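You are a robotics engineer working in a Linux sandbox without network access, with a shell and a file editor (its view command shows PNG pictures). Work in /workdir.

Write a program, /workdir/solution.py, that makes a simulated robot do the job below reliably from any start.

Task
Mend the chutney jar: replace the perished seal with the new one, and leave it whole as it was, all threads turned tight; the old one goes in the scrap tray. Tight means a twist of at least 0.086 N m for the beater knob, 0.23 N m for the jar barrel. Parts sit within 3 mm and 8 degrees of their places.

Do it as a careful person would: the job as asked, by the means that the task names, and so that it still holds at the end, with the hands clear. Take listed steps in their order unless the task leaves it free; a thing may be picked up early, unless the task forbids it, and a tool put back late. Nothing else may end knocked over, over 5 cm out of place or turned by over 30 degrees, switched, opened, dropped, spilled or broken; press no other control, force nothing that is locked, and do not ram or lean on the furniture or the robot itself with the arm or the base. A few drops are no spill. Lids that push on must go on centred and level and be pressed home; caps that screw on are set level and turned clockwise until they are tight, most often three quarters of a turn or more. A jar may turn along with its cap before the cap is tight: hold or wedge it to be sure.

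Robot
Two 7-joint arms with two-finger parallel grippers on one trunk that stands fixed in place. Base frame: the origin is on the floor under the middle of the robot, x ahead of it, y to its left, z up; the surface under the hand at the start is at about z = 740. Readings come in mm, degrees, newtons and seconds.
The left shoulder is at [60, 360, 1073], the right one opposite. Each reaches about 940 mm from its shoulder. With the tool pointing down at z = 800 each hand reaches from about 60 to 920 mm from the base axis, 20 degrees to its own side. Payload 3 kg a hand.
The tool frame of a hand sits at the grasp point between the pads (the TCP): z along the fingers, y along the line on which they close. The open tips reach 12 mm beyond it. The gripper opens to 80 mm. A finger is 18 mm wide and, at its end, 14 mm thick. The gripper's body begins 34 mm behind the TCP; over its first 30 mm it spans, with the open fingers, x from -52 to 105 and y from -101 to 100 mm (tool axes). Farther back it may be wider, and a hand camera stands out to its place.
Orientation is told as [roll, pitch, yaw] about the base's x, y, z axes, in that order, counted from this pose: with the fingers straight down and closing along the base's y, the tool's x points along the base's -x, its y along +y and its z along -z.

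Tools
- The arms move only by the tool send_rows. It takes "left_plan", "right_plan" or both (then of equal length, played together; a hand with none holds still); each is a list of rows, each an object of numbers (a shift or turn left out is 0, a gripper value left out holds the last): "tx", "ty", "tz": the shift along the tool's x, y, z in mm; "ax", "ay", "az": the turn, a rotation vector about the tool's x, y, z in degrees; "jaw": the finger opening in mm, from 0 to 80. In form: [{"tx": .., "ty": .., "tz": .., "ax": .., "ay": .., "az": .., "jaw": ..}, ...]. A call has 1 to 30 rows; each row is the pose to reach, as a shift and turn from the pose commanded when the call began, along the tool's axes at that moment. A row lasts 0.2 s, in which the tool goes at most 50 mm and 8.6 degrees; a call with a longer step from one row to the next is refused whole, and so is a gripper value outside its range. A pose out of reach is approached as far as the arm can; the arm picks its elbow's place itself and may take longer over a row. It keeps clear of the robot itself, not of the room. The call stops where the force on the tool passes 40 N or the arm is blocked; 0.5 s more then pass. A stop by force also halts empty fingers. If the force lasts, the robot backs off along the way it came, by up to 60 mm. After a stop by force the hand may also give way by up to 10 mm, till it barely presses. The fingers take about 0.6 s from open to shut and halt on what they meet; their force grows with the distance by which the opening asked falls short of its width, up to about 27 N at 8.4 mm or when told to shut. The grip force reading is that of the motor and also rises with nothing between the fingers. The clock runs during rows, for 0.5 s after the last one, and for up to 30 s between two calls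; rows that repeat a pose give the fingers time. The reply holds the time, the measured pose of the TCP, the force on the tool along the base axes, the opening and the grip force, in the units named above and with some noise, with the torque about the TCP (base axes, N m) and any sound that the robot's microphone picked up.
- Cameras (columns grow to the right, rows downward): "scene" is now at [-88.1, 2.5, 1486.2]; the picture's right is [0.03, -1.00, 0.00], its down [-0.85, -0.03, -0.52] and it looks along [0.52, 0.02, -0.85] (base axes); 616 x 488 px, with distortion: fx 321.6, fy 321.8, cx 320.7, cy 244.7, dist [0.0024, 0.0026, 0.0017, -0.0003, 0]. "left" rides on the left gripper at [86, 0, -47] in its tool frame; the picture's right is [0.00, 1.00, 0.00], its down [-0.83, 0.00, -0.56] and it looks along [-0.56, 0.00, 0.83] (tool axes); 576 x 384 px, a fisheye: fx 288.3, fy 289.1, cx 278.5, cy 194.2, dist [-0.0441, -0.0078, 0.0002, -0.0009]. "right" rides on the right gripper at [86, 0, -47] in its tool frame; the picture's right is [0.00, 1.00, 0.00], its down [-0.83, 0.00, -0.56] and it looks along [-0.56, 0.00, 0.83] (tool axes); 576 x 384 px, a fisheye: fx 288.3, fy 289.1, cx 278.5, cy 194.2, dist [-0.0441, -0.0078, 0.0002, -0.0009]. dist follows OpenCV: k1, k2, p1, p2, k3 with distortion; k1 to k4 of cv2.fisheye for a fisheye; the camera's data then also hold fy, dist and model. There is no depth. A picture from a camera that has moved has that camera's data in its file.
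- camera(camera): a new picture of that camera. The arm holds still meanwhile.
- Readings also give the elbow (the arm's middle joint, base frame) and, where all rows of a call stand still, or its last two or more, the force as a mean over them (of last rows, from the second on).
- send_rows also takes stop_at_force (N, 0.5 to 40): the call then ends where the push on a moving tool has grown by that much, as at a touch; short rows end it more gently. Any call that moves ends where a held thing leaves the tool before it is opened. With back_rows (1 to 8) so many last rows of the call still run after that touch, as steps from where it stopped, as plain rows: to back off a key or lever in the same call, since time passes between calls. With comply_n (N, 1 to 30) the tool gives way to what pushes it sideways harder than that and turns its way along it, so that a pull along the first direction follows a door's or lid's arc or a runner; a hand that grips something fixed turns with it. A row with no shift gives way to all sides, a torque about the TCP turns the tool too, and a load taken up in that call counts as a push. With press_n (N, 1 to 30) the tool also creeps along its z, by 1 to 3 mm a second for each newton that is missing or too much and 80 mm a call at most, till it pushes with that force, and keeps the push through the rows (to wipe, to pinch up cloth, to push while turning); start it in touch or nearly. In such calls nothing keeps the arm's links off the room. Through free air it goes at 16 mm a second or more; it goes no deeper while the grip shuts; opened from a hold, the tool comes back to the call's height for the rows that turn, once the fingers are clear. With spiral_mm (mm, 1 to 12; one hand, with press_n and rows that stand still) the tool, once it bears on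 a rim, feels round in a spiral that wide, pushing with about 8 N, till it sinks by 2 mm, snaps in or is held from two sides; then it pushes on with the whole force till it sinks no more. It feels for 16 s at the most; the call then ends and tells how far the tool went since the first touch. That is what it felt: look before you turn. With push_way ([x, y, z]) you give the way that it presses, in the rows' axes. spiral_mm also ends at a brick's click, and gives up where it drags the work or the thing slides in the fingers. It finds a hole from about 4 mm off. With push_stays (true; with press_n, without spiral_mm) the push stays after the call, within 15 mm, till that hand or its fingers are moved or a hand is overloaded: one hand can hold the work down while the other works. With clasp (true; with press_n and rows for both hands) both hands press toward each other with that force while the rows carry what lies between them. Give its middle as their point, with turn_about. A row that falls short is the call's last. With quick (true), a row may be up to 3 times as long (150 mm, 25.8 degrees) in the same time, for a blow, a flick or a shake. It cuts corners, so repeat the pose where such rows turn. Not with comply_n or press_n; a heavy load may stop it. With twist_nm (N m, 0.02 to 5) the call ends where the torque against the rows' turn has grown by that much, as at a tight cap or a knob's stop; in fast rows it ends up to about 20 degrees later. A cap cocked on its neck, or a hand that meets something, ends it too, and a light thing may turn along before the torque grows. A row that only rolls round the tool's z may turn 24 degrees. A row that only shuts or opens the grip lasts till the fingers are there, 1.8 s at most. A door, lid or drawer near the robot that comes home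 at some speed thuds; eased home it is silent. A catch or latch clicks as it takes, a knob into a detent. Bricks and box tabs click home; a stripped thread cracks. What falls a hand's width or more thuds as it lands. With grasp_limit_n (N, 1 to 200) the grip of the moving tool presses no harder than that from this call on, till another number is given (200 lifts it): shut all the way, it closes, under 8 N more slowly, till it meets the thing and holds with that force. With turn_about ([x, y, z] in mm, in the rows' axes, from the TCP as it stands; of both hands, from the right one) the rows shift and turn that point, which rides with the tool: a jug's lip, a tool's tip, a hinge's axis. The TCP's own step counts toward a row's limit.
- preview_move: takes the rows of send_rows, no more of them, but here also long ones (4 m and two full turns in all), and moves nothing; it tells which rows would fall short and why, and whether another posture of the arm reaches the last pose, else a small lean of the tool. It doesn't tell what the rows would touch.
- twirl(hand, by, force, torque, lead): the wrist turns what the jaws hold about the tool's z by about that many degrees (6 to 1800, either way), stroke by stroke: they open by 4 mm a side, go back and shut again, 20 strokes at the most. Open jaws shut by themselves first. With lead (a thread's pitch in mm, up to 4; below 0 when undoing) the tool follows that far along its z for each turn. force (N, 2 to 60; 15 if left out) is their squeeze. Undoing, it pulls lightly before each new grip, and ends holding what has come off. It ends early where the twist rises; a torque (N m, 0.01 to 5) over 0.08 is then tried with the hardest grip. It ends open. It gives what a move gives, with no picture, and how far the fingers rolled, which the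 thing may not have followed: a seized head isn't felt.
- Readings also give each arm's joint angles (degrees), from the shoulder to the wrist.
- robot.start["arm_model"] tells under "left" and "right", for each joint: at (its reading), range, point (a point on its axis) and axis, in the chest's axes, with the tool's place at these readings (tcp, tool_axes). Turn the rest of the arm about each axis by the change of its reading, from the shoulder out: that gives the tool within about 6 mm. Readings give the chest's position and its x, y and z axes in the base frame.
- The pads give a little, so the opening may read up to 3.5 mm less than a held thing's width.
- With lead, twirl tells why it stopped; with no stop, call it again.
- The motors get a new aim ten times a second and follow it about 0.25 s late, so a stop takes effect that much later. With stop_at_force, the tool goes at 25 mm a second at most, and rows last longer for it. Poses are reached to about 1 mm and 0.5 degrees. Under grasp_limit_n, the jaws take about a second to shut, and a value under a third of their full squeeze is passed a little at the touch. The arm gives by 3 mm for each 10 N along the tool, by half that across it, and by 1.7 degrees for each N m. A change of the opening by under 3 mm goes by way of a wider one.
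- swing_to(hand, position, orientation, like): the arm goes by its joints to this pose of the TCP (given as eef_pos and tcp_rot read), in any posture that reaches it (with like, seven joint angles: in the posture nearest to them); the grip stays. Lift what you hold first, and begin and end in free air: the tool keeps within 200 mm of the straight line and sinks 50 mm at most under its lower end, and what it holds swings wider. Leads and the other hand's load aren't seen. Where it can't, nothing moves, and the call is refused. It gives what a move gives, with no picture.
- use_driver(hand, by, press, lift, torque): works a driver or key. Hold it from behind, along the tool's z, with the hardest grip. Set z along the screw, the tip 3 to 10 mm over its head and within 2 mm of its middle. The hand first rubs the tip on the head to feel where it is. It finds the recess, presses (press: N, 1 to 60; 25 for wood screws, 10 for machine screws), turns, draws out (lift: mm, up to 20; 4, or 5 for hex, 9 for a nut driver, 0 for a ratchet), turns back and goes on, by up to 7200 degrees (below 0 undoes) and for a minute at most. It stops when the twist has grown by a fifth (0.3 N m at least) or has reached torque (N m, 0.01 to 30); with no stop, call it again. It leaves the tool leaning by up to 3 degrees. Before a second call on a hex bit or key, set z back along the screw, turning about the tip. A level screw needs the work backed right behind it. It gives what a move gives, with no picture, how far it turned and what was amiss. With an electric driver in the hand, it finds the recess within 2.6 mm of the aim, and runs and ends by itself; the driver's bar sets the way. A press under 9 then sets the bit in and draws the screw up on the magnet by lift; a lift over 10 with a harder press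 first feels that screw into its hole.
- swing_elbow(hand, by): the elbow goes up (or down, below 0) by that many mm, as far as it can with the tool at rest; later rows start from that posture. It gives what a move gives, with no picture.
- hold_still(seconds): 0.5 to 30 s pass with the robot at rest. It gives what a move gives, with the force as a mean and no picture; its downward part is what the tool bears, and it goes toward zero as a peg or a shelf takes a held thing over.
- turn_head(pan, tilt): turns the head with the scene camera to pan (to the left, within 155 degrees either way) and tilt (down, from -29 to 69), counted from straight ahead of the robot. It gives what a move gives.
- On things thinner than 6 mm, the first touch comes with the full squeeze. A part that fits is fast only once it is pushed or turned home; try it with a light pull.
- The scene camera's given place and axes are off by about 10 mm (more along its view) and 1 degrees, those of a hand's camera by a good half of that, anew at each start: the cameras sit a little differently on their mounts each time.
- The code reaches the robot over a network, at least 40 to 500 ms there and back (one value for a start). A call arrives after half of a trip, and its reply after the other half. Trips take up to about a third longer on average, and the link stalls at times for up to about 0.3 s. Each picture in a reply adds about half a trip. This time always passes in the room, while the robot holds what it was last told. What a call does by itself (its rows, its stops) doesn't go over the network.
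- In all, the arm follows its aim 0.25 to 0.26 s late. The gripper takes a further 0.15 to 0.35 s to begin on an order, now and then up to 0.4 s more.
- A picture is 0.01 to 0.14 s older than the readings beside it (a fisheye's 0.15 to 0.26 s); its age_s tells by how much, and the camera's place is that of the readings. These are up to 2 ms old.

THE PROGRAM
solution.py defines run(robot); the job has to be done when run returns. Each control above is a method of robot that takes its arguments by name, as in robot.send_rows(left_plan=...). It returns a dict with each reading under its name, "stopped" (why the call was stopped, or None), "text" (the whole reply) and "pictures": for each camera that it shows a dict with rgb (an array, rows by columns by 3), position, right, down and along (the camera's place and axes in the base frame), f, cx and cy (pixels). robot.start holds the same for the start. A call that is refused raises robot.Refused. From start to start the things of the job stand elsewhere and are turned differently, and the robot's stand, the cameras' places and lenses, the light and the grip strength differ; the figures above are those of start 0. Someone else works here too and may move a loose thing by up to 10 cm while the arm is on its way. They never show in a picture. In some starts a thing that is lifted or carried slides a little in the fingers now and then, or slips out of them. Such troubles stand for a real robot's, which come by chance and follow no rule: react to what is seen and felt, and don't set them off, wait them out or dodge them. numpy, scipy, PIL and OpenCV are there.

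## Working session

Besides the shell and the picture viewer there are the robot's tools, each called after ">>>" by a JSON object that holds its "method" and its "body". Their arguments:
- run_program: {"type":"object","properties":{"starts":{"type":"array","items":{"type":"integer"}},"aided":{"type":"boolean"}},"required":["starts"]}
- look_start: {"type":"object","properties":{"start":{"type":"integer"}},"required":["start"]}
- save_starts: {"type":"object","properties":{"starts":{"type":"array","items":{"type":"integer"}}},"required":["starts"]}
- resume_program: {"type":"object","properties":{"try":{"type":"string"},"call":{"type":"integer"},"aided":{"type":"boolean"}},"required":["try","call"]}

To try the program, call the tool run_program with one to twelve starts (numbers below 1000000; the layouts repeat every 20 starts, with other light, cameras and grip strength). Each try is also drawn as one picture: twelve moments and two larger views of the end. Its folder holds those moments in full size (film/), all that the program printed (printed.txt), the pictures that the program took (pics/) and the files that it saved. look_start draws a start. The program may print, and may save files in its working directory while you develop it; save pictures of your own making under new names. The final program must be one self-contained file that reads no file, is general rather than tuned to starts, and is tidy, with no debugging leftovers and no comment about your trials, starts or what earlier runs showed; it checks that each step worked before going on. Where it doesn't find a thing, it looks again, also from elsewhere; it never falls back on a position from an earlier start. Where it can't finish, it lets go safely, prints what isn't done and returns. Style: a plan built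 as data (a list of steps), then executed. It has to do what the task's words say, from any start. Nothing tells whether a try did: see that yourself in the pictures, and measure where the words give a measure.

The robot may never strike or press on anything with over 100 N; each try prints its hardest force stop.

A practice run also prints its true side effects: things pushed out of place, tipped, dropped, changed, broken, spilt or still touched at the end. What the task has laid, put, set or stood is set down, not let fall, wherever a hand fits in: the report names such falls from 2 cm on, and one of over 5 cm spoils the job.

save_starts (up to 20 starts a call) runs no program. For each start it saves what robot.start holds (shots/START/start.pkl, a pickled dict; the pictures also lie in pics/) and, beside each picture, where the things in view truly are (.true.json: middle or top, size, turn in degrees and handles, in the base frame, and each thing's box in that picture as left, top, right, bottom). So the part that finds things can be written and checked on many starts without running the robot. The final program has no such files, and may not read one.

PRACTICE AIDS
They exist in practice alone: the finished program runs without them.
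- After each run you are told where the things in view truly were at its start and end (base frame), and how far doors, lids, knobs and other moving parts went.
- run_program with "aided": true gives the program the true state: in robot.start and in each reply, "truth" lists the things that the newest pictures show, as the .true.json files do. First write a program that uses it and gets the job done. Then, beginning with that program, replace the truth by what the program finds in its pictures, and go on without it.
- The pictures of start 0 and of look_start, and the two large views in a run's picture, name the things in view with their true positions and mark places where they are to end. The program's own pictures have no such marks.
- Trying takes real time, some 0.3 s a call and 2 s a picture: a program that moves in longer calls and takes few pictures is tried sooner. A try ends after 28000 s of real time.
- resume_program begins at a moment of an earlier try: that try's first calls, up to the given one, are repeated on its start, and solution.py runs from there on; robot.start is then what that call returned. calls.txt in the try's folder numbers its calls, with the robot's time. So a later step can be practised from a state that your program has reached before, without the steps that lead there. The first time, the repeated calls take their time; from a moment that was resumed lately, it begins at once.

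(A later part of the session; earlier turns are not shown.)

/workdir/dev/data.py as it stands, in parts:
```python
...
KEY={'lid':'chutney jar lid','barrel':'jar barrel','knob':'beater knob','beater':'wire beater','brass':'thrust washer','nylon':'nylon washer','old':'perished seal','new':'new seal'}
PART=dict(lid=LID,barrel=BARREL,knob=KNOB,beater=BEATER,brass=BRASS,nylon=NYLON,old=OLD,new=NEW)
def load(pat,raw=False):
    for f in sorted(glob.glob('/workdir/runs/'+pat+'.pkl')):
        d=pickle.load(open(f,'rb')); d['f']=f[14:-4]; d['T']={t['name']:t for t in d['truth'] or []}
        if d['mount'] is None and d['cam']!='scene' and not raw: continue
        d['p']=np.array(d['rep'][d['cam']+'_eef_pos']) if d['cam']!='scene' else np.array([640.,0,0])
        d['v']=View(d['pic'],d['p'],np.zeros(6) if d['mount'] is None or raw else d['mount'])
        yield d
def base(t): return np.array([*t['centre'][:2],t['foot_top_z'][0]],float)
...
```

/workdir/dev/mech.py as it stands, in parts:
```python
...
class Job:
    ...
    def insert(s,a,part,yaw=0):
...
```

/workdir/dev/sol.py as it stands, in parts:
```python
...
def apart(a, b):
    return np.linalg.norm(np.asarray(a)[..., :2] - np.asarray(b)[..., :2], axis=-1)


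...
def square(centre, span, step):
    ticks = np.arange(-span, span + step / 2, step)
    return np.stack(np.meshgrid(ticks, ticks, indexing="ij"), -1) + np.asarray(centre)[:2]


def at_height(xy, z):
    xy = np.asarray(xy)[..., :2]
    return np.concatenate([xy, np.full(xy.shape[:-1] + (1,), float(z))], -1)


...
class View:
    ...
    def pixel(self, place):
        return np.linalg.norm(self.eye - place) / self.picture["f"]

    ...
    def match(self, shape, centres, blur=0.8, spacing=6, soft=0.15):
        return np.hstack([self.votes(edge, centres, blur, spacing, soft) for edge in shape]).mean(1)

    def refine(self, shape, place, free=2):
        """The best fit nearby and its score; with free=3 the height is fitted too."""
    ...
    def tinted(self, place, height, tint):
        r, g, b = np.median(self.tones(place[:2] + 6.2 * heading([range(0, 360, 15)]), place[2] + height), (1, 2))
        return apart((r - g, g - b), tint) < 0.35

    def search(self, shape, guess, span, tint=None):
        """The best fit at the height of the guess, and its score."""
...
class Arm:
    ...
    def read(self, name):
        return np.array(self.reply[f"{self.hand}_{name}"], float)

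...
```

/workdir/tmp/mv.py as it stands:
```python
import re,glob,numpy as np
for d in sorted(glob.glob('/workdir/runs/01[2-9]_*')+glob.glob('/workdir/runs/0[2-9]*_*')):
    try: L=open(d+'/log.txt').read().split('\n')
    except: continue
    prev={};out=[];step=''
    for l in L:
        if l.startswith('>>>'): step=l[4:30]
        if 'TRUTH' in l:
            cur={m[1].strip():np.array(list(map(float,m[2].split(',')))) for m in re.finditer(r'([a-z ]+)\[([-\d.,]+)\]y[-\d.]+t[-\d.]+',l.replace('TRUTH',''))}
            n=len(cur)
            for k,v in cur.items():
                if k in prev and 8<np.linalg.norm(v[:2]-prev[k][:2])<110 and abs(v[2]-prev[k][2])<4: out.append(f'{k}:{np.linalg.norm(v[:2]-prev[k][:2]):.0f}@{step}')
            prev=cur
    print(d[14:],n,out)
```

```bash
cd /workdir; sed -i 's/prev={};out=\[\];/n=0;prev={};out=[];/' tmp/mv.py; python3 tmp/mv.py; grep -B8 -A3 MOVED runs/013_start13/printed.txt | cut -c1-220 | head -30
```

```text
016_start10 0 []
016_start9 0 []
017_start13 10 []
017_start2 13 []
017_start5 13 []
017_start9 13 []
018_start0 13 []
018_start1 13 []
018_start12 13 []
018_start13 13 []
018_start15 13 []
018_start17 13 []
018_start19 13 []
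018_start3 13 []
018_start4 13 []
018_start6 13 []
018_start7 13 []
018_start8 13 []
164 send_ l  t 436.7 p [411.8, 96.2, 850.9] r [-0.1, 0.0, 0.2] F [0.1, -0.5, -0.6] Tz 0.0 w 34.1 0.0
165 camera left on new
      TRUTH [('jar foot', [408.0, 101.0, 790.0], -133.0, 0), ('new seal', [411.0, 97.0, 792.0], -102.0, 0)]
166 send_ l  t 437.5 p [412.7, 97.3, 859.9] r [-0.1, 0.0, 0.2] F [-0.1, 0.8, 0.1] Tz -0.02 w 34.1 0.0
167 send_ l  t 438.9 p [451.6, -47.7, 859.5] r [0.2, 0.1, 0.2] F [-1.0, 0.4, 0.1] Tz -0.02 w 42.3 0.0
168 send_ l  t 440.0 p [452.9, -48.0, 799.2] r [-0.1, 0.0, 0.2] F [0.6, -0.4, -0.9] Tz -0.01 w 42.3 0.1
169 camera left see nylon
      TRUTH [('nylon washer', [403.0, -98.0, 743.0], -131.0, 0)]
MOVED [452. -48.] [403. -98.]
170 send_ l  t 441.2 p [452.2, -46.6, 859.7] r [-0.1, -0.1, 0.1] F [-0.1, 0.2, 0.5] Tz 0.0 w 42.3 0.0
171 send_ l  t 442.2 p [403.4, -98.0, 861.4] r [0.0, 0.0, -0.1] F [-0.7, -0.3, -0.3] Tz -0.01 w 42.3 0.2
172 send_ l  t 443.4 p [403.0, -98.2, 802.4] r [-0.1, 0.1, -0.1] F [0.0, 0.0, -0.1] Tz -0.01 w 42.3 0.1
```

```bash
cd /workdir; cat > tmp/sd.py <<'E'
import re,glob,sys
for d in sorted(sum((glob.glob('/workdir/runs/'+p+'_*') for p in sys.argv[1:]),[])):
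    out=[];want=None
    for l in open(d+'/log.txt'):
        if m:=re.match(r'\s+SPOT (\w+)',l): want=m[1][:3]
        if 'FOUND scrap' in l: want='tray'
        if want and 'stop_: 2.5' in l and 'STOP' in l:
            out.append(want+' '+re.search(r' p \[[^,]*,[^,]*,([\d.]+)',l)[1]); want=None
    print(d[14:],' '.join(out))
E
python3 tmp/sd.py 017 018
```

```text
017_start13 
017_start2 lid 772.5 bar 812.1 kno 759.3 bea 753.5 thr 752.7 nyl 752.5 tray 757.1 new 752.7
017_start5 lid 772.7 bar 811.4 kno 759.2 bea 754.1 thr 752.8 nyl 752.4 tray 756.9
017_start9 lid 772.7 bar 811.7 kno 758.8 bea 753.9 thr 753.6 nyl 752.7 tray 756.8
018_start0 lid 772.8 bar 811.2 kno 759.5 bea 752.9 thr 752.4 nyl 753.9 tray 756.2
018_start1 lid 772.5 bar 812.4 kno 759.4 bea 753.0 thr 753.1 nyl 752.6 tray 756.3
018_start12 lid 772.6 bar 811.4 kno 759.4 bea 752.7 thr 753.2 nyl 753.5 tray 757.0
018_start13 lid 772.8 bar 811.9 kno 759.5 bea 752.9 thr 752.6 nyl 754.0 tray 757.6
018_start15 lid 772.5 bar 812.1 kno 759.5 bea 753.4 thr 752.2 nyl 752.8 tray 756.6
018_start17 lid 773.2 bar 812.0 kno 759.4 bea 753.0 thr 752.5 nyl 752.4 per 752.6 tray 756.3
018_start19 lid 772.0 bar 812.1 kno 759.4 bea 754.0 thr 752.7 nyl 753.2 tray 757.8
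018_start3 lid 772.3 bar 812.2 kno 759.4 bea 753.5 thr 752.6 nyl 752.3 tray 756.2
018_start4 lid 772.3 bar 812.0 kno 759.6 bea 753.6 thr 753.5 nyl 753.1 tray 756.7 new 753.0 bea 756.0
018_start6 lid 772.4 bar 812.2 kno 758.7 bea 753.7 thr 753.3 nyl 783.5 tray 756.5
018_start7 lid 773.3 bar 811.6 kno 759.0 bea 753.5 thr 752.9 nyl 753.7 per 752.5 tray 756.9
018_start8 lid 772.6 bar 811.9 kno 759.7 bea 754.0 thr 753.0 nyl 752.7 tray 757.2 nyl 752.4 nyl 752.3
```

```bash
cd /workdir; n=$(grep -n 'pull off the lid' runs/018_start17/log.txt | cut -d: -f1); ./lg 018 17 $n,$((n+32)) 170; grep TRUTH runs/018_start17/log.txt | sed -n 3p
```

```text
>>> pull off the lid
26  l  [694.3,78.0,924.6] r [0.0,0.1,0.5] F [0.0,0.2,0.2] w 80.1 0.1
27  l  [694.2,78.0,935.3] r [0.0,0.1,-0.1] F [-0.4,0.2,-1.0] w 80.1 0.2
28 camera left jar
   search 8 [693.89  78.77 859.  ] 0.77
   FOUND jar [693.89  78.77 859.  ]
29  l  [694.4,78.5,935.3] r [0.2,0.0,-114.0] F [-0.4,0.3,0.0] w 43.9 0.0
30  r  [430.0,-380.0,1080.4] r [0.1,0.0,0.0] F [0.0,0.5,0.7] w 80.0 0.1
31 swing r  [655.0,-12.8,895.1] r [0.4,82.1,-113.0] F [0.5,0.6,-1.1] w 80.0 0.2
32  r {stop_: 8} [662.9,5.5,822.3] r [1.1,82.1,-112.3] F [-0.6,-0.4,0.4] w 80.0 0.1
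33  r {stop_: 8} [689.7,69.3,811.9] r [0.7,82.1,-112.6] F [0.8,1.1,0.5] w 80.0 0.1
34  r  [689.6,69.8,812.1] r [0.8,82.1,-112.5] F [-0.4,-0.2,-0.2] w 66.9 26.0
35  l {stop_: 5} [694.1,79.2,892.4] r [0.1,0.0,-113.4] F [0.5,0.2,0.2] w 43.9 0.0
36  l  [694.0,79.2,892.6] r [0.2,0.0,-113.4] F [-0.6,0.6,0.3] w 20.7 25.9
37  l  [693.9,78.5,904.2] r [0.2,0.0,-113.4] F [-0.7,-0.1,-0.1] w 20.7 25.7 heard=pop
38  l  [693.9,78.4,904.1] r [0.2,0.0,-113.4] F [-0.4,-0.1,0.2] w 20.7 25.5
39  l {stop_: 8} [693.7,78.7,908.5] r [0.2,0.0,-113.4] F [0.3,0.0,-0.3] w 20.7 25.5
40  l  [693.9,78.7,921.5] r [0.1,0.0,-113.3] F [0.6,0.4,0.7] w 20.7 25.9
41  r  [689.6,69.6,812.2] r [0.7,82.0,-112.6] F [0.1,-0.2,-1.0] w 80.0 0.1
42  r  [658.2,-2.0,822.7] r [0.8,82.0,-112.6] F [-0.3,1.3,0.4] w 80.0 0.2
43  r  [658.6,-4.0,892.0] r [0.1,81.9,-113.3] F [0.8,-0.8,-1.0] w 80.0 0.1
44 swing r  [429.8,-379.6,1080.6] r [0.2,0.0,-0.1] F [-0.3,-0.3,0.7] w 80.0 0.1
   SPOT lid [564. 188. 740.]
45  l  [564.9,187.3,922.2] r [-0.1,0.1,0.1] F [0.1,0.7,-0.9] w 20.7 25.8
46  l  [564.2,188.0,785.1] r [-0.1,0.1,-0.2] F [0.1,-0.2,-0.9] w 20.7 25.5
47  l {stop_: 2.5} [564.3,187.8,773.2] r [-0.1,0.1,-0.1] F [0.0,0.2,-0.2] w 20.7 25.7 STOP row 14 
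48  l  [564.3,187.8,773.2] r [-0.1,0.1,-0.1] F [-0.3,-0.1,0.0] w 44.5 0.0
49  l  [564.0,187.8,808.2] r [0.0,0.1,-0.1] F [0.0,-0.2,-0.5] w 44.5 0.1
>>> unscrew the barrel
50  l  [565.2,188.7,896.9] r [-0.1,0.1,-0.1] F [0.0,-0.2,-0.9] w 44.5 0.0
51  l  [695.2,78.1,896.1] r [0.0,0.3,-0.1] F [-0.4,-0.3,-0.2] w 44.5 0.1
      TRUTH jar holder[694,79,754]y-127t0 jar foot[690,82,790]y-127t0 new seal[682,358,760]y-91t0 jar barrel[694,79,822]y-127t0 tney jar lid[694,79,879]y-127t0 spares board[682,358,751]y-91t0 scrap tray[691,-194,751]y-109t0  jar leaflet[945,231,873]y-94t0
```

```bash
cd /workdir; n=$(grep -n 'did not get through' runs/018_start17/log.txt | cut -d: -f1); ./lg 018 17 $((n-16)),$((n+22)) 170; grep TRUTH runs/018_start17/log.txt | sed -n 9p; grep -n 'SPOT' runs/018_start17/log.txt
```

```text
   SPOT perished seal [536.  36. 740.]
209  l  [694.5,76.7,859.3] r [0.1,0.1,0.1] F [0.2,-0.5,0.3] w 18.4 26.1
210  l  [535.6,36.2,860.7] r [0.0,0.3,-59.8] F [-0.8,-0.7,0.2] w 18.4 25.9
211  l  [534.4,35.6,764.9] r [0.0,0.3,-60.2] F [-0.1,-0.1,0.1] w 18.4 26.9
212  l {stop_: 2.5} [535.8,35.8,752.6] r [-0.1,0.3,-60.2] F [-0.2,0.3,0.9] w 18.4 26.1 STOP row 15 
213  l  [535.9,35.8,752.6] r [-0.1,0.3,-60.2] F [-0.3,0.5,0.6] w 33.4 0.1
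214  l  [535.4,36.9,779.0] r [0.0,0.3,-60.2] F [0.0,-1.2,0.0] w 33.4 0.1
215  l  [534.2,36.1,979.0] r [0.0,0.2,-60.2] F [0.7,-0.2,-1.0] w 33.4 0.0
216 swing l  [380.0,560.2,1080.0] r [0.0,-0.2,0.0] F [0.2,0.3,0.3] w 33.4 0.0
217  r  [536.1,35.5,941.4] r [0.2,0.1,-0.1] F [-0.5,0.0,-0.9] w 80.0 0.0
218  r  [536.6,37.6,806.9] r [0.2,0.1,-0.1] F [0.5,-0.1,0.2] w 80.0 0.1
219 camera right perished
   search 8 [533.82  35.09 740.  ] 0.77
   FOUND perished seal [533.82  35.09 740.  ]
220  r  [536.4,37.5,806.7] r [0.2,0.1,-0.1] F [0.4,-0.1,-0.1] w 34.0 0.1
221  r {stop_: 5} [535.4,37.8,793.7] r [-0.2,-0.1,-0.1] F [-0.6,0.5,0.3] w 34.0 0.0 STOP row 5 
>>>   the right hand did not get through: stopped in row 5 (right hand): the force on the tool changed by as much as was asked; the commanded pose now lies on the row's l
222  l  [380.0,560.1,1079.9] r [0.0,-0.2,-0.1] F [0.2,0.3,0.3] w 43.2 0.0
223  r  [535.8,36.7,794.0] r [0.2,-0.1,-0.1] F [-0.3,0.6,1.8] w 43.9 0.0
224  r  [535.8,36.6,857.9] r [0.2,0.0,-0.1] F [1.0,0.7,-0.6] w 43.9 0.0
225  r  [534.2,36.6,858.7] r [0.4,0.1,-25.2] F [0.1,0.6,0.0] w 43.9 0.0
226  r  [534.0,36.6,803.9] r [0.4,0.1,-25.0] F [-0.6,0.1,0.4] w 43.9 0.0
227 camera right perished
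   search 8 [535.92  34.98 740.  ] 0.76
   FOUND perished seal [535.92  34.98 740.  ]
228  r  [534.0,36.5,804.0] r [0.4,0.1,-25.0] F [0.2,0.3,-0.6] w 34.2 0.0
229  r {stop_: 5} [536.3,36.3,753.5] r [0.3,0.1,-25.0] F [0.2,1.0,0.8] w 34.2 0.2
230  r  [535.9,35.1,752.6] r [0.0,-0.1,-25.0] F [-0.2,0.9,-0.5] w 34.2 0.1
231  r  [535.9,34.9,752.5] r [-0.1,-0.2,-25.0] F [-0.8,0.0,0.2] w 18.4 26.0
232  r {stop_: 8} [535.6,35.1,764.6] r [-0.1,-0.1,-25.0] F [0.0,-0.7,0.1] w 18.4 26.0
233  r  [535.3,35.2,859.6] r [-0.2,0.2,-25.0] F [0.6,0.3,-0.7] w 18.4 25.6
234  r  [693.4,-197.5,858.5] r [-0.2,0.3,-0.2] F [0.3,0.7,-0.7] w 18.4 26.5
235  r  [693.1,-197.3,873.9] r [-0.3,0.2,-0.2] F [-0.2,0.1,0.4] w 18.4 26.1
236 camera right tray_held
237  r  [688.7,-195.2,873.5] r [-0.3,0.2,-0.2] F [-0.2,-0.6,0.9] w 18.4 26.5
238 camera right tray_held
   FOUND scrap tray [ 689.52 -195.04  744.  ]
239  r  [688.8,-195.0,874.0] r [0.0,0.3,29.7] F [-0.8,0.6,-0.1] w 18.4 26.1
      TRUTH jar holder[694,79,754]y-127t0 jar foot[691,81,790]y-127t0 new seal[682,358,760]y-91t0 jar barrel[558,-85,784]y-142t0 tney jar lid[564,188,759]y-14t0 spares board[682,358,751]y-91t0 scrap tray[691,-194,751]y-109t0  jar leaflet[945,231,873]y-94t0 wire beater[560,299,746]y-135t0 beater knob[652,240,749]y168t0 nylon washer[535,108,743]y-101t0 hrust washer[728,248,743]y-127t0
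55:   SPOT lid [564. 188. 740.]
93:   SPOT barrel [556. -84. 740.]
170:   SPOT knob [652. 240. 740.]
191:   SPOT beater [560. 300. 740.]
211:   SPOT thrust washer [728. 248. 740.]
230:   SPOT nylon washer [536. 108. 740.]
249:   SPOT perished seal [536.  36. 740.]
```

```bash
cd /workdir; for f in runs/01[2-6]_*/printed.txt; do echo "== $f $(wc -l < $f) $(tail -1 $f | cut -c1-110)"; grep -n -i 'left the tool\|leaves\|slip\|thud' $f | cut -c1-230 | head -3; done; for f in runs/01[5-6]_*/log.txt; do echo == $f; grep -n -i 'left the\|slip\|thud' $f | cut -c1-250 | head -3; done
```

```text
== runs/012_start0/printed.txt 2 Tue Dec 22 06:50:32 2026
== runs/012_start1/printed.txt 2 Tue Dec 22 06:50:33 2026
== runs/012_start13/printed.txt 2 Tue Dec 22 06:50:30 2026
== runs/012_start2/printed.txt 20 Refused: row 1 steps farther than a row can; nothing moved
== runs/013_start0/printed.txt 409 Tue Dec 22 07:25:29 2026
== runs/013_start1/printed.txt 369 Tue Dec 22 07:29:47 2026
== runs/013_start13/printed.txt 373 Tue Dec 22 07:26:52 2026
== runs/013_start2/printed.txt 402 Tue Dec 22 07:29:42 2026
55:47 twirl r {'by': -1080, 'force': 40, 'lead': -3} t 197.6 p [761.7, -74.5, 858.0] r [0.2, 0.7, -8.8] F [0.14, 0.07, -0.17] Tz 0.0 w 80.2 0.1 fingers rolled=-372.0 strokes=8 stopped=it turns too hard, or the strokes slip, at abo
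56:   TEXT ['fingers rolled: -372.0', 'strokes: 8', 'stopped: it turns too hard, or the strokes slip, at about 0.84 N m']
61:49 twirl r {'by': -1080, 'force': 40, 'lead': -3} t 259.4 p [761.6, -75.5, 861.6] r [0.0, -0.4, 74.9] F [0.05, 0.02, -0.22] Tz 0.04 w 80.0 0.0 fingers rolled=-164.0 strokes=5 stopped=it turns too hard, or the strokes slip, at a
== runs/013_start5/printed.txt 400 Tue Dec 22 07:30:25 2026
== runs/013_start7/printed.txt 410 Tue Dec 22 07:29:16 2026
89:71 send_ l  t 332.6 p [555.4, 159.2, 865.7] r [-0.1, 0.0, 0.1] F [-0.4, 0.8, 0.2] Tz -0.02 w 0.1 24.4 heard=thud stopped=stopped in row 5 (left hand): the held thing left the tool; the commanded pose is now the measured one
== runs/014_start5/printed.txt 82 r rest           [-0.3  0.5 -0.1] [0.2, -0.1, 0.0] 
== runs/015_start10/printed.txt 1319 
== runs/015_start9/printed.txt 1319 
== runs/016_start10/printed.txt 2 Tue Dec 22 08:36:58 2026
== runs/016_start9/printed.txt 2 Tue Dec 22 08:38:10 2026
== runs/016_start10/log.txt
== runs/016_start9/log.txt
```

```bash
cd /workdir; sed -n 78,96p runs/013_start7/printed.txt | cut -c1-230; echo; grep -n ' w 0\.[0-9] [123][0-9]' runs/013_*/printed.txt | cut -c1-200 | head -20
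```

```text
65 twirl l {'by': -1800, 'force': 20, 'lead': -1} t 280.2 p [699.9, 122.3, 844.7] r [-0.2, 0.5, 99.8] F [-0.09, 0.02, -0.07] Tz 0.0 w 34.6 0.1 fingers rolled=-900.0 strokes=6
   TEXT ['fingers rolled: -900.0', 'strokes: 6']
      TRUTH [('jar holder', [701.0, 121.0, 754.0], -123.0, 0), ('beater knob', [700.0, 122.0, 831.0], 161.0, 0)]
66 twirl l {'by': -1800, 'force': 20, 'lead': -1} t 325.6 p [700.4, 122.4, 852.8] r [0.2, 0.6, 99.7] F [-0.3, 0.7, -0.3] Tz 0.02 w 21.4 16.9 fingers rolled=-540.0 strokes=4 stopped=it has come off its thread and is still held
   TEXT ['fingers rolled: -540.0', 'strokes: 4', 'stopped: it has come off its thread and is still held']
      TRUTH [('jar holder', [701.0, 121.0, 754.0], -123.0, 0), ('beater knob', [700.0, 123.0, 836.0], -20.0, 1)]
67 send_ l  t 327.1 p [700.2, 122.2, 865.2] r [0.2, 0.6, 99.7] F [-0.4, -0.5, 0.0] Tz -0.02 w 21.2 31.1
68 send_ l  t 328.0 p [700.3, 122.3, 865.0] r [0.2, 0.6, 99.7] F [-0.3, -0.1, 0.2] Tz 0.03 w 21.2 31.2
69 send_ l {'quick': True} t 330.0 p [701.3, 121.6, 866.3] r [0.1, 0.0, 0.4] F [0.4, -1.3, -0.5] Tz 0.01 w 21.2 31.0
70 camera left held knob
      TRUTH [('jar holder', [701.0, 121.0, 754.0], -123.0, 0), ('jar foot', [696.0, 125.0, 790.0], -123.0, 0), ('new seal', [716.0, 377.0, 760.0], -82.0, 0), ('jar barrel', [535.0, -200.0, 784.0], 58.0, 0), ('chutney jar lid', [54
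71 send_ l  t 332.6 p [555.4, 159.2, 865.7] r [-0.1, 0.0, 0.1] F [-0.4, 0.8, 0.2] Tz -0.02 w 0.1 24.4 heard=thud stopped=stopped in row 5 (left hand): the held thing left the tool; the commanded pose is now the measured one
72 send_ l  t 334.3 p [556.4, 160.3, 763.8] r [-0.1, 0.0, 0.1] F [-0.2, 0.1, 0.0] Tz -0.03 w 0.1 24.5
73 send_ l {'stop_at_force': 2} t 336.8 p [555.8, 159.7, 754.4] r [-0.1, 0.0, 0.1] F [-1.6, -0.1, 0.1] Tz -0.01 w 0.1 25.1
74 send_ l  t 338.1 p [555.7, 159.7, 754.5] r [-0.1, 0.0, 0.1] F [0.07, 0.01, -0.04] Tz -0.02 w 35.9 0.2
75 send_ l  t 339.4 p [555.6, 161.0, 812.3] r [-0.1, 0.0, 0.1] F [0.5, -0.3, 0.2] Tz 0.0 w 35.9 0.1
76 camera left put knob
      TRUTH [('beater knob', [585.0, 152.0, 749.0], -116.0, 0)]
77 send_ l  t 340.8 p [555.5, 159.0, 859.9] r [-0.1, -0.1, 0.1] F [0.0, 0.1, -0.9] Tz 0.03 w 35.9 0.2

runs/013_start0/printed.txt:122:99 send_ r  t 311.8 p [465.0, 87.6, 815.3] r [0.1, 0.0, 0.1] F [-0.16, -0.22, 0.98] Tz -0.01 w 0.0 21.1
runs/013_start0/printed.txt:123:100 send_ r  t 313.8 p [464.9, 88.6, 842.1] r [0.1, 0.0, 0.1] F [-0.4, -0.2, 0.0] Tz 0.0 w 0.0 20.9
runs/013_start0/printed.txt:124:101 send_ r  t 314.8 p [465.3, 87.8, 859.8] r [0.1, 0.0, 0.1] F [0.3, 0.4, -0.1] Tz -0.04 w 0.0 20.4
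runs/013_start0/printed.txt:127:103 send_ r  t 316.3 p [572.5, 44.4, 860.0] r [0.2, 0.2, 0.2] F [-0.2, -0.8, -0.2] Tz 0.05 w 0.0 21.1
runs/013_start0/printed.txt:128:104 send_ r  t 317.9 p [573.5, 43.9, 757.3] r [0.1, 0.1, 0.1] F [0.5, -0.4, 0.5] Tz -0.01 w 0.0 20.5
runs/013_start0/printed.txt:129:105 send_ r {'stop_at_force': 2} t 319.9 p [572.3, 43.5, 752.4] r [0.1, 0.1, 0.1] F [0.3, -0.6, 1.5] Tz 0.02 w 0.0 21.4 stopped=stopped in row 7 (right hand): the force
runs/013_start0/printed.txt:141:115 send_ r  t 330.1 p [462.3, 133.5, 810.5] r [0.0, 0.1, 0.1] F [0.08, -0.56, 1.31] Tz -0.01 w 0.0 13.9
runs/013_start0/printed.txt:142:116 send_ r  t 332.5 p [463.1, 133.8, 843.5] r [0.0, 0.1, 0.1] F [0.6, -0.2, -0.5] Tz 0.03 w 0.0 14.6
runs/013_start0/printed.txt:143:117 send_ r  t 333.5 p [462.7, 134.0, 860.8] r [0.0, 0.1, 0.1] F [-0.2, -0.2, -0.2] Tz 0.0 w 0.0 13.8
runs/013_start0/printed.txt:146:119 send_ r  t 336.5 p [566.7, -172.7, 861.4] r [0.1, -0.1, 0.1] F [-0.8, -0.9, 0.0] Tz -0.03 w 0.0 14.3
runs/013_start0/printed.txt:147:120 send_ r  t 338.0 p [567.9, -172.5, 758.8] r [0.0, -0.1, 0.0] F [0.1, 0.4, 1.4] Tz 0.0 w 0.0 14.0
runs/013_start0/printed.txt:148:121 send_ r {'stop_at_force': 2} t 340.5 p [568.0, -172.6, 752.3] r [0.0, -0.1, 0.0] F [0.0, 0.4, 0.8] Tz -0.02 w 0.0 14.0 stopped=stopped in row 9 (right hand): the fo
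runs/013_start0/printed.txt:160:131 send_ r  t 350.8 p [460.1, 182.8, 801.3] r [-0.2, -0.1, 0.0] F [-0.32, -1.84, 6.59] Tz 0.03 w 0.0 21.1
runs/013_start0/printed.txt:161:132 send_ r  t 353.6 p [460.4, 183.4, 843.3] r [-0.2, -0.1, 0.1] F [-0.1, -0.1, 1.0] Tz -0.02 w 0.0 20.9
runs/013_start0/printed.txt:162:133 send_ r  t 354.6 p [460.5, 182.8, 859.8] r [-0.2, -0.1, 0.0] F [0.2, -0.7, -0.5] Tz 0.0 w 0.0 21.3
runs/013_start0/printed.txt:165:135 send_ r  t 355.7 p [460.6, 183.2, 870.3] r [-0.2, -0.1, 0.0] F [0.4, 0.2, 0.2] Tz 0.01 w 0.0 21.4
runs/013_start0/printed.txt:167:137 send_ r  t 358.2 p [644.8, -69.2, 879.2] r [0.0, 0.1, 0.1] F [-0.6, 0.1, -0.7] Tz 0.0 w 0.0 20.7
runs/013_start0/printed.txt:169:139 send_ r  t 359.2 p [645.9, -68.9, 878.9] r [-0.1, 0.0, 0.1] F [0.6, -0.2, -0.6] Tz -0.01 w 0.0 20.9
runs/013_start0/printed.txt:170:140 send_ r  t 360.8 p [645.9, -69.5, 761.9] r [-0.1, 0.0, 0.1] F [-0.4, -0.4, 0.1] Tz 0.0 w 0.0 21.4
runs/013_start0/printed.txt:171:141 send_ r {'stop_at_force': 2} t 362.9 p [645.5, -69.3, 756.2] r [-0.1, 0.0, 0.1] F [0.4, -0.3, 0.8] Tz -0.02 w 0.0 21.4 stopped=stopped in row 8 (right hand): the fo
```

```bash
cd /workdir; python3 - <<'E'
import re
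for run,name in (('013_start13','nylon washer'),('013_start5',None),('013_start7',None)):
    L=open(f'runs/{run}/printed.txt').read().split('\n')
    for i,l in enumerate(L):
        if l.startswith('MOVED'):
            print('==',run,l)
            a=[float(x) for x in re.findall(r'-?\d+\.',l)]
            last=None
            for j,k in enumerate(L[:i]):
                for m in re.finditer(r"\('([a-z ]+)', \[([-\d., ]+)\]",k):
                    p=[float(x) for x in m[2].split(',')]
                    if abs(p[0]-a[0])<5 and abs(p[1]-a[1])<5 and p[2]<790: last=(j,m[1],p)
            print(last)
            if last and i-last[0]<200:
                print('\n'.join(re.sub(r' F \[.*?\]| r \[.*?\]| Tz \S+','',x)[:110] for x in L[max(last[0]-1,i-14):i] if 'TRUTH' not in x))
E
```

```text
== 013_start13 MOVED [452. -48.] [403. -98.]
(151, 'nylon washer', [451.0, -48.0, 743.0])
159 send_ l  t 427.2 p [412.0, 96.6, 842.2] w 19.0 25.9
160 send_ l {'stop_at_force': 2} t 429.4 p [413.3, 97.3, 834.9] w 19.0 26.4
161 send_ l {'stop_at_force': 4} t 432.1 p [412.8, 97.8, 804.4] w 19.0 25.7
162 send_ l {'stop_at_force': 2} t 434.4 p [412.2, 97.3, 800.2] w 19.0 25.9 stopped=stopped in row 6 (left han
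163 send_ l  t 435.5 p [412.2, 97.3, 800.2] w 34.1 0.0
164 send_ l  t 436.7 p [411.8, 96.2, 850.9] w 34.1 0.0
165 camera left on new
166 send_ l  t 437.5 p [412.7, 97.3, 859.9] w 34.1 0.0
167 send_ l  t 438.9 p [451.6, -47.7, 859.5] w 42.3 0.0
168 send_ l  t 440.0 p [452.9, -48.0, 799.2] w 42.3 0.1
169 camera left see nylon
== 013_start5 MOVED [492. -60.] [434. -13.]
(113, 'wire beater', [492.0, -60.0, 746.0])
MISS
224 send_ r {'press_n': 6, 'spiral_mm': 3} t 582.9 p [753.5, 50.4, 817.5] w 35.1 0.1 REACH
225 send_ r {'stop_at_force': 4} t 584.1 p [753.0, 50.1, 818.7] w 35.1 0.3
226 send_ r {'stop_at_force': 2} t 586.2 p [753.6, 50.0, 813.9] w 35.1 0.1
227 send_ r  t 587.8 p [753.6, 49.9, 813.8] w 38.4 0.1
228 send_ r  t 589.2 p [753.6, 50.6, 863.6] w 38.4 0.0
229 camera right on brass
230 send_ r  t 590.7 p [753.6, 50.6, 863.4] w 38.4 0.0
231 send_ r {'quick': True} t 593.3 p [492.1, -61.2, 860.3] w 50.2 0.1
232 send_ r  t 594.7 p [492.2, -59.5, 806.6] w 50.2 0.1
233 camera right see beater
== 013_start7 MOVED [680. -28.] [645. 259.]
None
== 013_start7 MOVED [580.  32.] [613. -18.]
(113, 'wire beater', [580.0, 33.0, 746.0])
MISS
227 send_ l {'press_n': 6, 'spiral_mm': 3} t 548.7 p [701.5, 121.3, 809.8] w 25.5 32.5 stopped=stopped in row 
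228 send_ l {'stop_at_force': 4} t 550.0 p [701.8, 121.4, 818.7] w 25.5 32.2
229 send_ l {'stop_at_force': 2} t 551.7 p [702.0, 121.1, 813.2] w 25.5 31.6
230 send_ l  t 553.5 p [702.0, 121.1, 813.3] w 37.7 0.1
231 send_ l  t 554.8 p [700.5, 120.5, 864.2] w 37.7 0.1
232 camera left on brass
233 send_ l  t 556.0 p [700.5, 120.4, 864.1] w 37.7 0.0
234 send_ l  t 557.5 p [580.4, 31.5, 861.0] w 49.6 0.1
235 send_ l  t 558.8 p [579.1, 30.6, 807.8] w 49.6 0.1
236 camera left see beater
== 013_start7 MOVED [556. 160.] [585. 152.]
None
```

```bash
cd /workdir; cat > tmp/fp.py <<'E'
import sys; sys.path.insert(0,'/workdir/dev')
from data import *
import collections
# scores of true hits and of the best false peak (true place masked out), per shape
S=collections.defaultdict(list);F=collections.defaultdict(list)
def peaks(v,shape,guess,span,tint=None):
    centres = at_height(square(guess, span, 2 * v.pixel(guess)), guess[2])
    score = v.match(shape, centres.reshape(-1, 3), blur=1.5, spacing=20).reshape(centres.shape[:2])
    pk = score == ndimage.maximum_filter(score, 9)
    best = centres[pk][np.argsort(-score[pk])[:7]]
    return [v.refine(shape,p) for p in best if tint is None or v.tinted(p,shape[0].height,tint)]
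for tag,key in (('barrel','barrel'),('lid','lid'),('knob','knob'),('beater','beater'),('nylon','nylon'),('thrust','brass'),('new','new')):
    seen=set()
    for d in load(f'018_*/*_{tag}'):
        run=d['f'].split('/')[0]
        if run in seen or KEY[key] not in d['T']: continue
        seen.add(run); b=base(d['T'][KEY[key]]); P=PART[key]
        for p,s in peaks(d['v'],P.shape,b,100,P.tint):
            if apart(p,b)<3: S[tag].append(s)
            else:
                near=min(d['all'].values(),key=lambda t:apart(t['centre'],p) if 'centre' in t else 999)
                F[tag].append((round(s,2),near['name'] if apart(near['centre'],p)<60 else '-',int(apart(near['centre'],p))))
    print(tag,np.sort(S[tag])[:3],sorted(F[tag])[::-1][:5],flush=True)
E
time python3 tmp/fp.py; grep -h -B2 -E 'search 8 .* 0\.(4|5[0-5])' runs/018_*/log.txt | grep -E 'search|camera' | paste - - | cut -c1-90
```

```text
barrel [0.58 0.61 0.62] [(np.float64(0.21), '-', 107), (np.float64(0.13), '-', 66), (np.float64(0.11), 'jar barrel', 19), (np.float64(0.11), '-', 72), (np.float64(0.1), '-', 84)]
lid [0.74 0.77 0.77] [(np.float64(0.15), 'spares board', 34), (np.float64(0.13), 'spares board', 33), (np.float64(0.12), 'spares board', 38), (np.float64(0.11), 'spares board', 33), (np.float64(0.11), 'spares board', 33)]
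knob [0.69 0.72 0.73] [(np.float64(0.44), '-', 64), (np.float64(0.43), '-', 81), (np.float64(0.43), '-', 76), (np.float64(0.43), '-', 76), (np.float64(0.43), '-', 74)]
beater [0.8  0.82 0.83] [(np.float64(0.39), 'scrap tray', 23), (np.float64(0.36), 'wire beater', 10), (np.float64(0.35), 'wire beater', 11), (np.float64(0.35), 'wire beater', 11), (np.float64(0.35), 'wire beater', 11)]
nylon [0.81 0.82 0.82] [(np.float64(0.45), 'wire beater', 2), (np.float64(0.34), 'wire beater', 0), (np.float64(0.33), 'wire beater', 1), (np.float64(0.32), 'wire beater', 34), (np.float64(0.32), 'chutney jar lid', 46)]
thrust [0.82 0.82 0.83] []
new [0.76 0.76 0.77] []
53 camera left jar	   search 8 [619.7  116.96 778.  ] 0.55
53 camera right jar	   search 8 [472.43  -4.47 778.  ] 0.55
53 camera left jar	   search 8 [693.93  78.8  778.  ] 0.45
56 camera right jar	   search 8 [725.44 -48.19 778.  ] 0.51
53 camera right jar	   search 8 [645.27 -46.85 778.  ] 0.53
55 camera right jar	   search 8 [550.59  73.47 778.  ] 0.54
real	0m28.273s
user	0m26.936s
sys	0m1.310s
```

```bash
cd /workdir; n=$(grep -n 'slide on the beater' runs/018_start4/log.txt | cut -d: -f1); ./lg 018 4 $((n+3)),$((n+58)) 120 | grep -v 'search\|camera'
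```

```text
311  r  [572.3,-67.6,806.8] r [-0.1,0.0,0.2] F [0.6,0.0,0.0] w 37.7 0.1
   FOUND beater [572.2  -67.58 740.  ]
313  r  [572.3,-67.6,806.9] r [-0.1,0.0,0.2] F [0.0,0.2,0.1] w 54.0 0.1
314  r  [572.3,-67.6,806.9] r [-0.1,0.0,0.2] F [0.0,-1.1,0.1] w 54.0 0.0
315  r {stop_: 5} [572.3,-67.7,753.1] r [-0.1,0.0,0.2] F [0.3,0.4,0.2] w 54.0 0.1
316  r  [572.4,-67.7,753.2] r [-0.1,0.0,0.2] F [1.0,-0.1,0.0] w 21.0 40.1
317  r {stop_: 8} [572.3,-67.6,764.6] r [-0.1,0.0,0.2] F [0.4,0.2,-0.4] w 21.0 39.8
318  r  [572.5,-67.8,860.7] r [-0.1,0.0,0.2] F [0.4,-0.6,-0.2] w 21.0 40.3
319  r  [724.2,-47.2,860.0] r [-0.3,0.0,-6.9] F [0.1,0.3,-0.7] w 21.0 39.9
320  r  [724.1,-47.3,865.0] r [-0.2,-0.1,-6.9] F [-0.2,-0.4,0.2] w 21.0 40.5
   FOUND jar [724.34 -47.77 778.4 ]
322  r {stop_: 4} [723.9,-47.4,854.4] r [-0.2,-0.1,-6.9] F [-0.6,-0.2,0.6] w 21.0 40.2
323  r {stop_: 3} [724.9,-47.1,841.5] r [-0.2,-0.1,-6.9] F [-0.3,0.3,-0.1] w 21.0 40.3
324  r  [724.1,-47.4,842.9] r [-0.2,-0.1,-6.9] F [0.0,0.7,-0.9] w 21.0 40.2
325  r {stop_: 2.5} [724.1,-48.1,836.1] r [0.2,0.1,-6.9] F [-1.7,0.6,-0.2] w 20.6 39.8
   OFFERED beater [ 0.2  -0.02]
326  r {stop_: 8} [725.1,-47.9,831.9] r [0.3,0.1,-6.9] F [-0.1,0.3,-0.3] w 20.6 40.1 STOP row 4 
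327  r {stop_: 2.5} [724.3,-48.1,831.7] r [0.3,0.1,-6.9] F [0.0,-0.9,0.1] w 20.6 39.8 STOP row 4 
328  r {stop_: 6} [724.7,-47.9,831.7] r [0.3,0.1,-6.9] F [0.8,0.4,-0.8] w 20.6 40.1 STOP row 5 
>>>   the beater stops 10 mm off its place
329  r  [724.8,-48.3,860.3] r [0.2,0.1,-6.9] F [0.1,0.8,-0.3] w 20.6 39.7
330  l  [379.9,560.0,1080.0] r [0.1,0.1,0.2] F [1.0,-0.2,-0.4] w 44.6 0.1
   SPOT beater [572. -68. 740.]
331  r  [571.4,-68.5,859.7] r [0.1,-0.2,-0.2] F [-0.4,0.5,-0.9] w 20.6 40.3
332  r  [572.0,-68.6,764.4] r [0.1,-0.2,-0.2] F [0.8,-0.2,-0.2] w 20.6 39.9
333  r {stop_: 2.5} [571.7,-67.7,756.0] r [0.1,-0.2,-0.2] F [0.1,0.3,0.1] w 20.6 40.1 STOP row 12 
334  r {stop_: 2.5} [571.0,-68.2,756.2] r [0.1,-0.2,-0.2] F [0.0,0.2,0.4] w 20.6 40.5 STOP row 2 
335  r  [571.1,-68.0,756.2] r [0.1,-0.2,-0.2] F [-0.3,-1.0,0.8] w 54.0 0.1
336  r  [572.1,-68.1,781.5] r [0.1,-0.2,-0.2] F [-0.1,0.0,-0.4] w 54.0 0.0
337  r  [570.6,-69.1,806.9] r [0.1,-0.2,-0.2] F [0.0,0.9,0.8] w 54.0 0.0
   FOUND beater [570.81 -69.47 740.  ]
339  r  [570.9,-70.0,806.9] r [0.1,-0.2,0.8] F [0.1,0.0,-0.2] w 54.0 0.0
340  r {stop_: 5} [570.4,-69.7,752.7] r [0.1,-0.2,0.8] F [0.7,0.8,-0.1] w 54.0 0.1
341  r  [570.3,-69.7,752.6] r [0.1,-0.2,0.8] F [0.6,0.4,0.1] w 21.0 40.1
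342  r {stop_: 8} [570.2,-70.1,764.5] r [0.1,-0.2,0.8] F [-0.1,0.3,0.3] w 21.0 39.7
343  r  [570.9,-70.0,860.0] r [0.2,0.1,0.9] F [-0.1,0.0,-0.4] w 21.0 40.1
344  r  [724.2,-48.3,859.7] r [-0.1,0.0,-7.0] F [-0.4,0.6,-0.3] w 21.1 40.4
345  r  [724.0,-48.3,864.6] r [-0.1,0.0,-6.9] F [-0.2,0.2,-0.3] w 21.1 40.5
   FOUND jar [724.65 -48.87 778.4 ]
347  r {stop_: 4} [724.3,-49.1,854.6] r [-0.1,0.0,-7.0] F [-0.1,-0.8,-0.3] w 21.1 39.7
348  r {stop_: 3} [724.0,-48.5,842.6] r [-0.1,0.0,-6.9] F [-0.5,-0.4,0.3] w 21.1 39.9
349  r {stop_: 2.5} [724.0,-48.8,835.3] r [-0.1,0.0,-6.9] F [-0.5,-0.5,0.0] w 21.1 40.1
   OFFERED beater [-0.51  0.06]
350  r {stop_: 8} [724.0,-48.8,824.8] r [-0.1,0.0,-6.9] F [-0.3,-0.4,0.4] w 21.1 40.0
351  r {stop_: 2.5} [724.3,-48.7,823.6] r [-0.1,0.0,-6.9] F [-0.1,0.4,0.0] w 21.0 40.2 STOP row 4 
352  r {stop_: 6} [724.5,-48.7,823.6] r [-0.1,0.0,-6.9] F [-0.2,-0.8,0.4] w 21.0 39.8 STOP row 6 
353  r  [724.5,-48.7,823.6] r [-0.1,0.0,-6.9] F [0.5,-0.9,0.8] w 53.8 0.2
```

```bash
cd /workdir; cat > tmp/end.py <<'E'
import re,glob,sys,numpy as np
WANT={'new seal':792,'nylon washer':800,'hrust washer':806,'wire beater':815,'beater knob':826,'jar barrel':822,'tney jar lid':879}
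for d in sorted(sum((glob.glob('/workdir/runs/'+p+'_*') for p in sys.argv[1:]),[])):
    L=[l for l in open(d+'/log.txt') if 'TRUTH' in l]
    T={m[1].strip():(np.array(list(map(float,m[2].split(',')))),float(m[4])) for m in re.finditer(r'([a-z ]+)\[([-\d.,]+)\]y([-\d.]+)t([-\d.]+)',L[-1].replace('TRUTH',''))}
    print(d[14:],[f"{k[-6:]}:{T[k][0][2]-z:.0f},t{T[k][1]:.0f}" for k,z in WANT.items() if k in T and (T[k][0][2]!=z or T[k][1]>0)])
E
python3 tmp/end.py 017 018; n=$(grep -n 'slide on the thrust' runs/018_start13/log.txt | cut -d: -f1); ./lg 018 13 $((n+3)),$((n+36)) 120 | grep -v 'search\|camera'
```

```text
017_start13 ['w seal:-32,t0', 'ar lid:27,t0']
017_start2 []
017_start5 []
017_start9 []
018_start0 []
018_start1 []
018_start12 []
018_start13 []
018_start15 []
018_start17 []
018_start19 []
018_start3 []
018_start4 []
018_start6 ['washer:-57,t0', 'washer:-63,t0', 'beater:-69,t0', 'r knob:-77,t0', 'barrel:-38,t0', 'ar lid:-120,t0']
018_start7 []
018_start8 []
278  r  [483.0,-16.3,800.9] r [-0.1,-0.4,89.9] F [-0.1,-0.6,0.2] w 42.3 0.0
   FOUND thrust washer [483.64 -16.48 740.  ]
280  r  [483.0,-16.3,800.9] r [-0.1,-0.4,89.9] F [0.7,-0.3,1.0] w 37.7 0.1
281  r {stop_: 5} [483.2,-16.4,752.3] r [-0.1,-0.4,89.9] F [0.9,0.4,0.2] w 37.9 0.1
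282  r  [483.1,-16.4,752.4] r [-0.1,-0.3,89.9] F [-0.6,-0.2,-0.7] w 22.3 26.3
283  r {stop_: 8} [483.2,-16.5,764.0] r [-0.1,-0.3,89.9] F [-0.1,0.0,0.0] w 22.3 26.2
284  r  [482.2,-17.0,860.5] r [-0.1,-0.3,89.9] F [0.9,0.6,-0.9] w 22.3 25.7
285  r  [410.1,94.9,860.1] r [0.0,0.0,0.4] F [0.7,-0.2,-0.8] w 22.3 25.9
286  r  [410.1,95.2,864.9] r [0.1,0.0,-0.1] F [0.1,0.0,0.0] w 22.3 26.6
   FOUND jar [411.78  95.39 778.4 ]
288  r {stop_: 4} [410.8,95.8,854.2] r [0.1,0.0,0.0] F [-0.5,0.8,-0.3] w 22.3 25.6
289  r {stop_: 3} [412.1,95.8,842.1] r [0.1,0.1,-0.1] F [0.2,0.2,0.4] w 21.9 26.4
290  r {stop_: 2.5} [411.4,96.4,835.8] r [0.1,0.0,0.0] F [-0.5,0.4,-0.9] w 21.9 26.0
   OFFERED thrust washer [0.08 0.  ]
291  r {stop_: 8} [411.7,95.8,818.1] r [0.1,0.1,-0.1] F [0.1,0.2,0.1] w 21.9 26.2
292  r {stop_: 2.5} [411.9,95.7,817.6] r [0.1,0.0,0.0] F [-0.2,-0.4,-0.2] w 21.9 25.9 STOP row 3 
293  r {stop_: 6} [412.0,95.7,817.6] r [0.0,0.1,-0.1] F [-0.6,0.3,-0.3] w 21.9 25.9 STOP row 5 
294  r  [412.0,95.7,817.6] r [0.1,0.1,-0.1] F [0.0,0.4,-0.2] w 37.8 0.1
295  r  [412.5,95.2,858.9] r [0.0,0.1,0.0] F [-0.6,0.2,-0.5] w 37.8 0.0
>>> slide on the beater
296  r  [487.4,216.0,858.3] r [0.0,0.0,-25.1] F [0.5,0.4,-0.1] w 37.8 0.0
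297  r  [487.9,216.1,806.1] r [0.0,-0.1,-25.0] F [0.1,-0.5,0.5] w 37.8 0.1
   FOUND beater [488.19 215.66 740.  ]
299  r  [487.9,216.0,806.2] r [0.0,-0.1,-25.0] F [0.0,0.0,0.0] w 54.1 0.0
300  r  [487.9,216.0,806.2] r [0.0,-0.1,-24.0] F [-0.1,-0.3,0.1] w 54.1 0.0
301  r {stop_: 5} [488.8,216.3,754.1] r [0.0,-0.1,-24.0] F [-0.6,0.4,0.0] w 54.1 0.1
302  r  [487.8,216.0,752.2] r [0.0,-0.1,-24.0] F [-0.2,0.3,1.6] w 54.1 0.0
```

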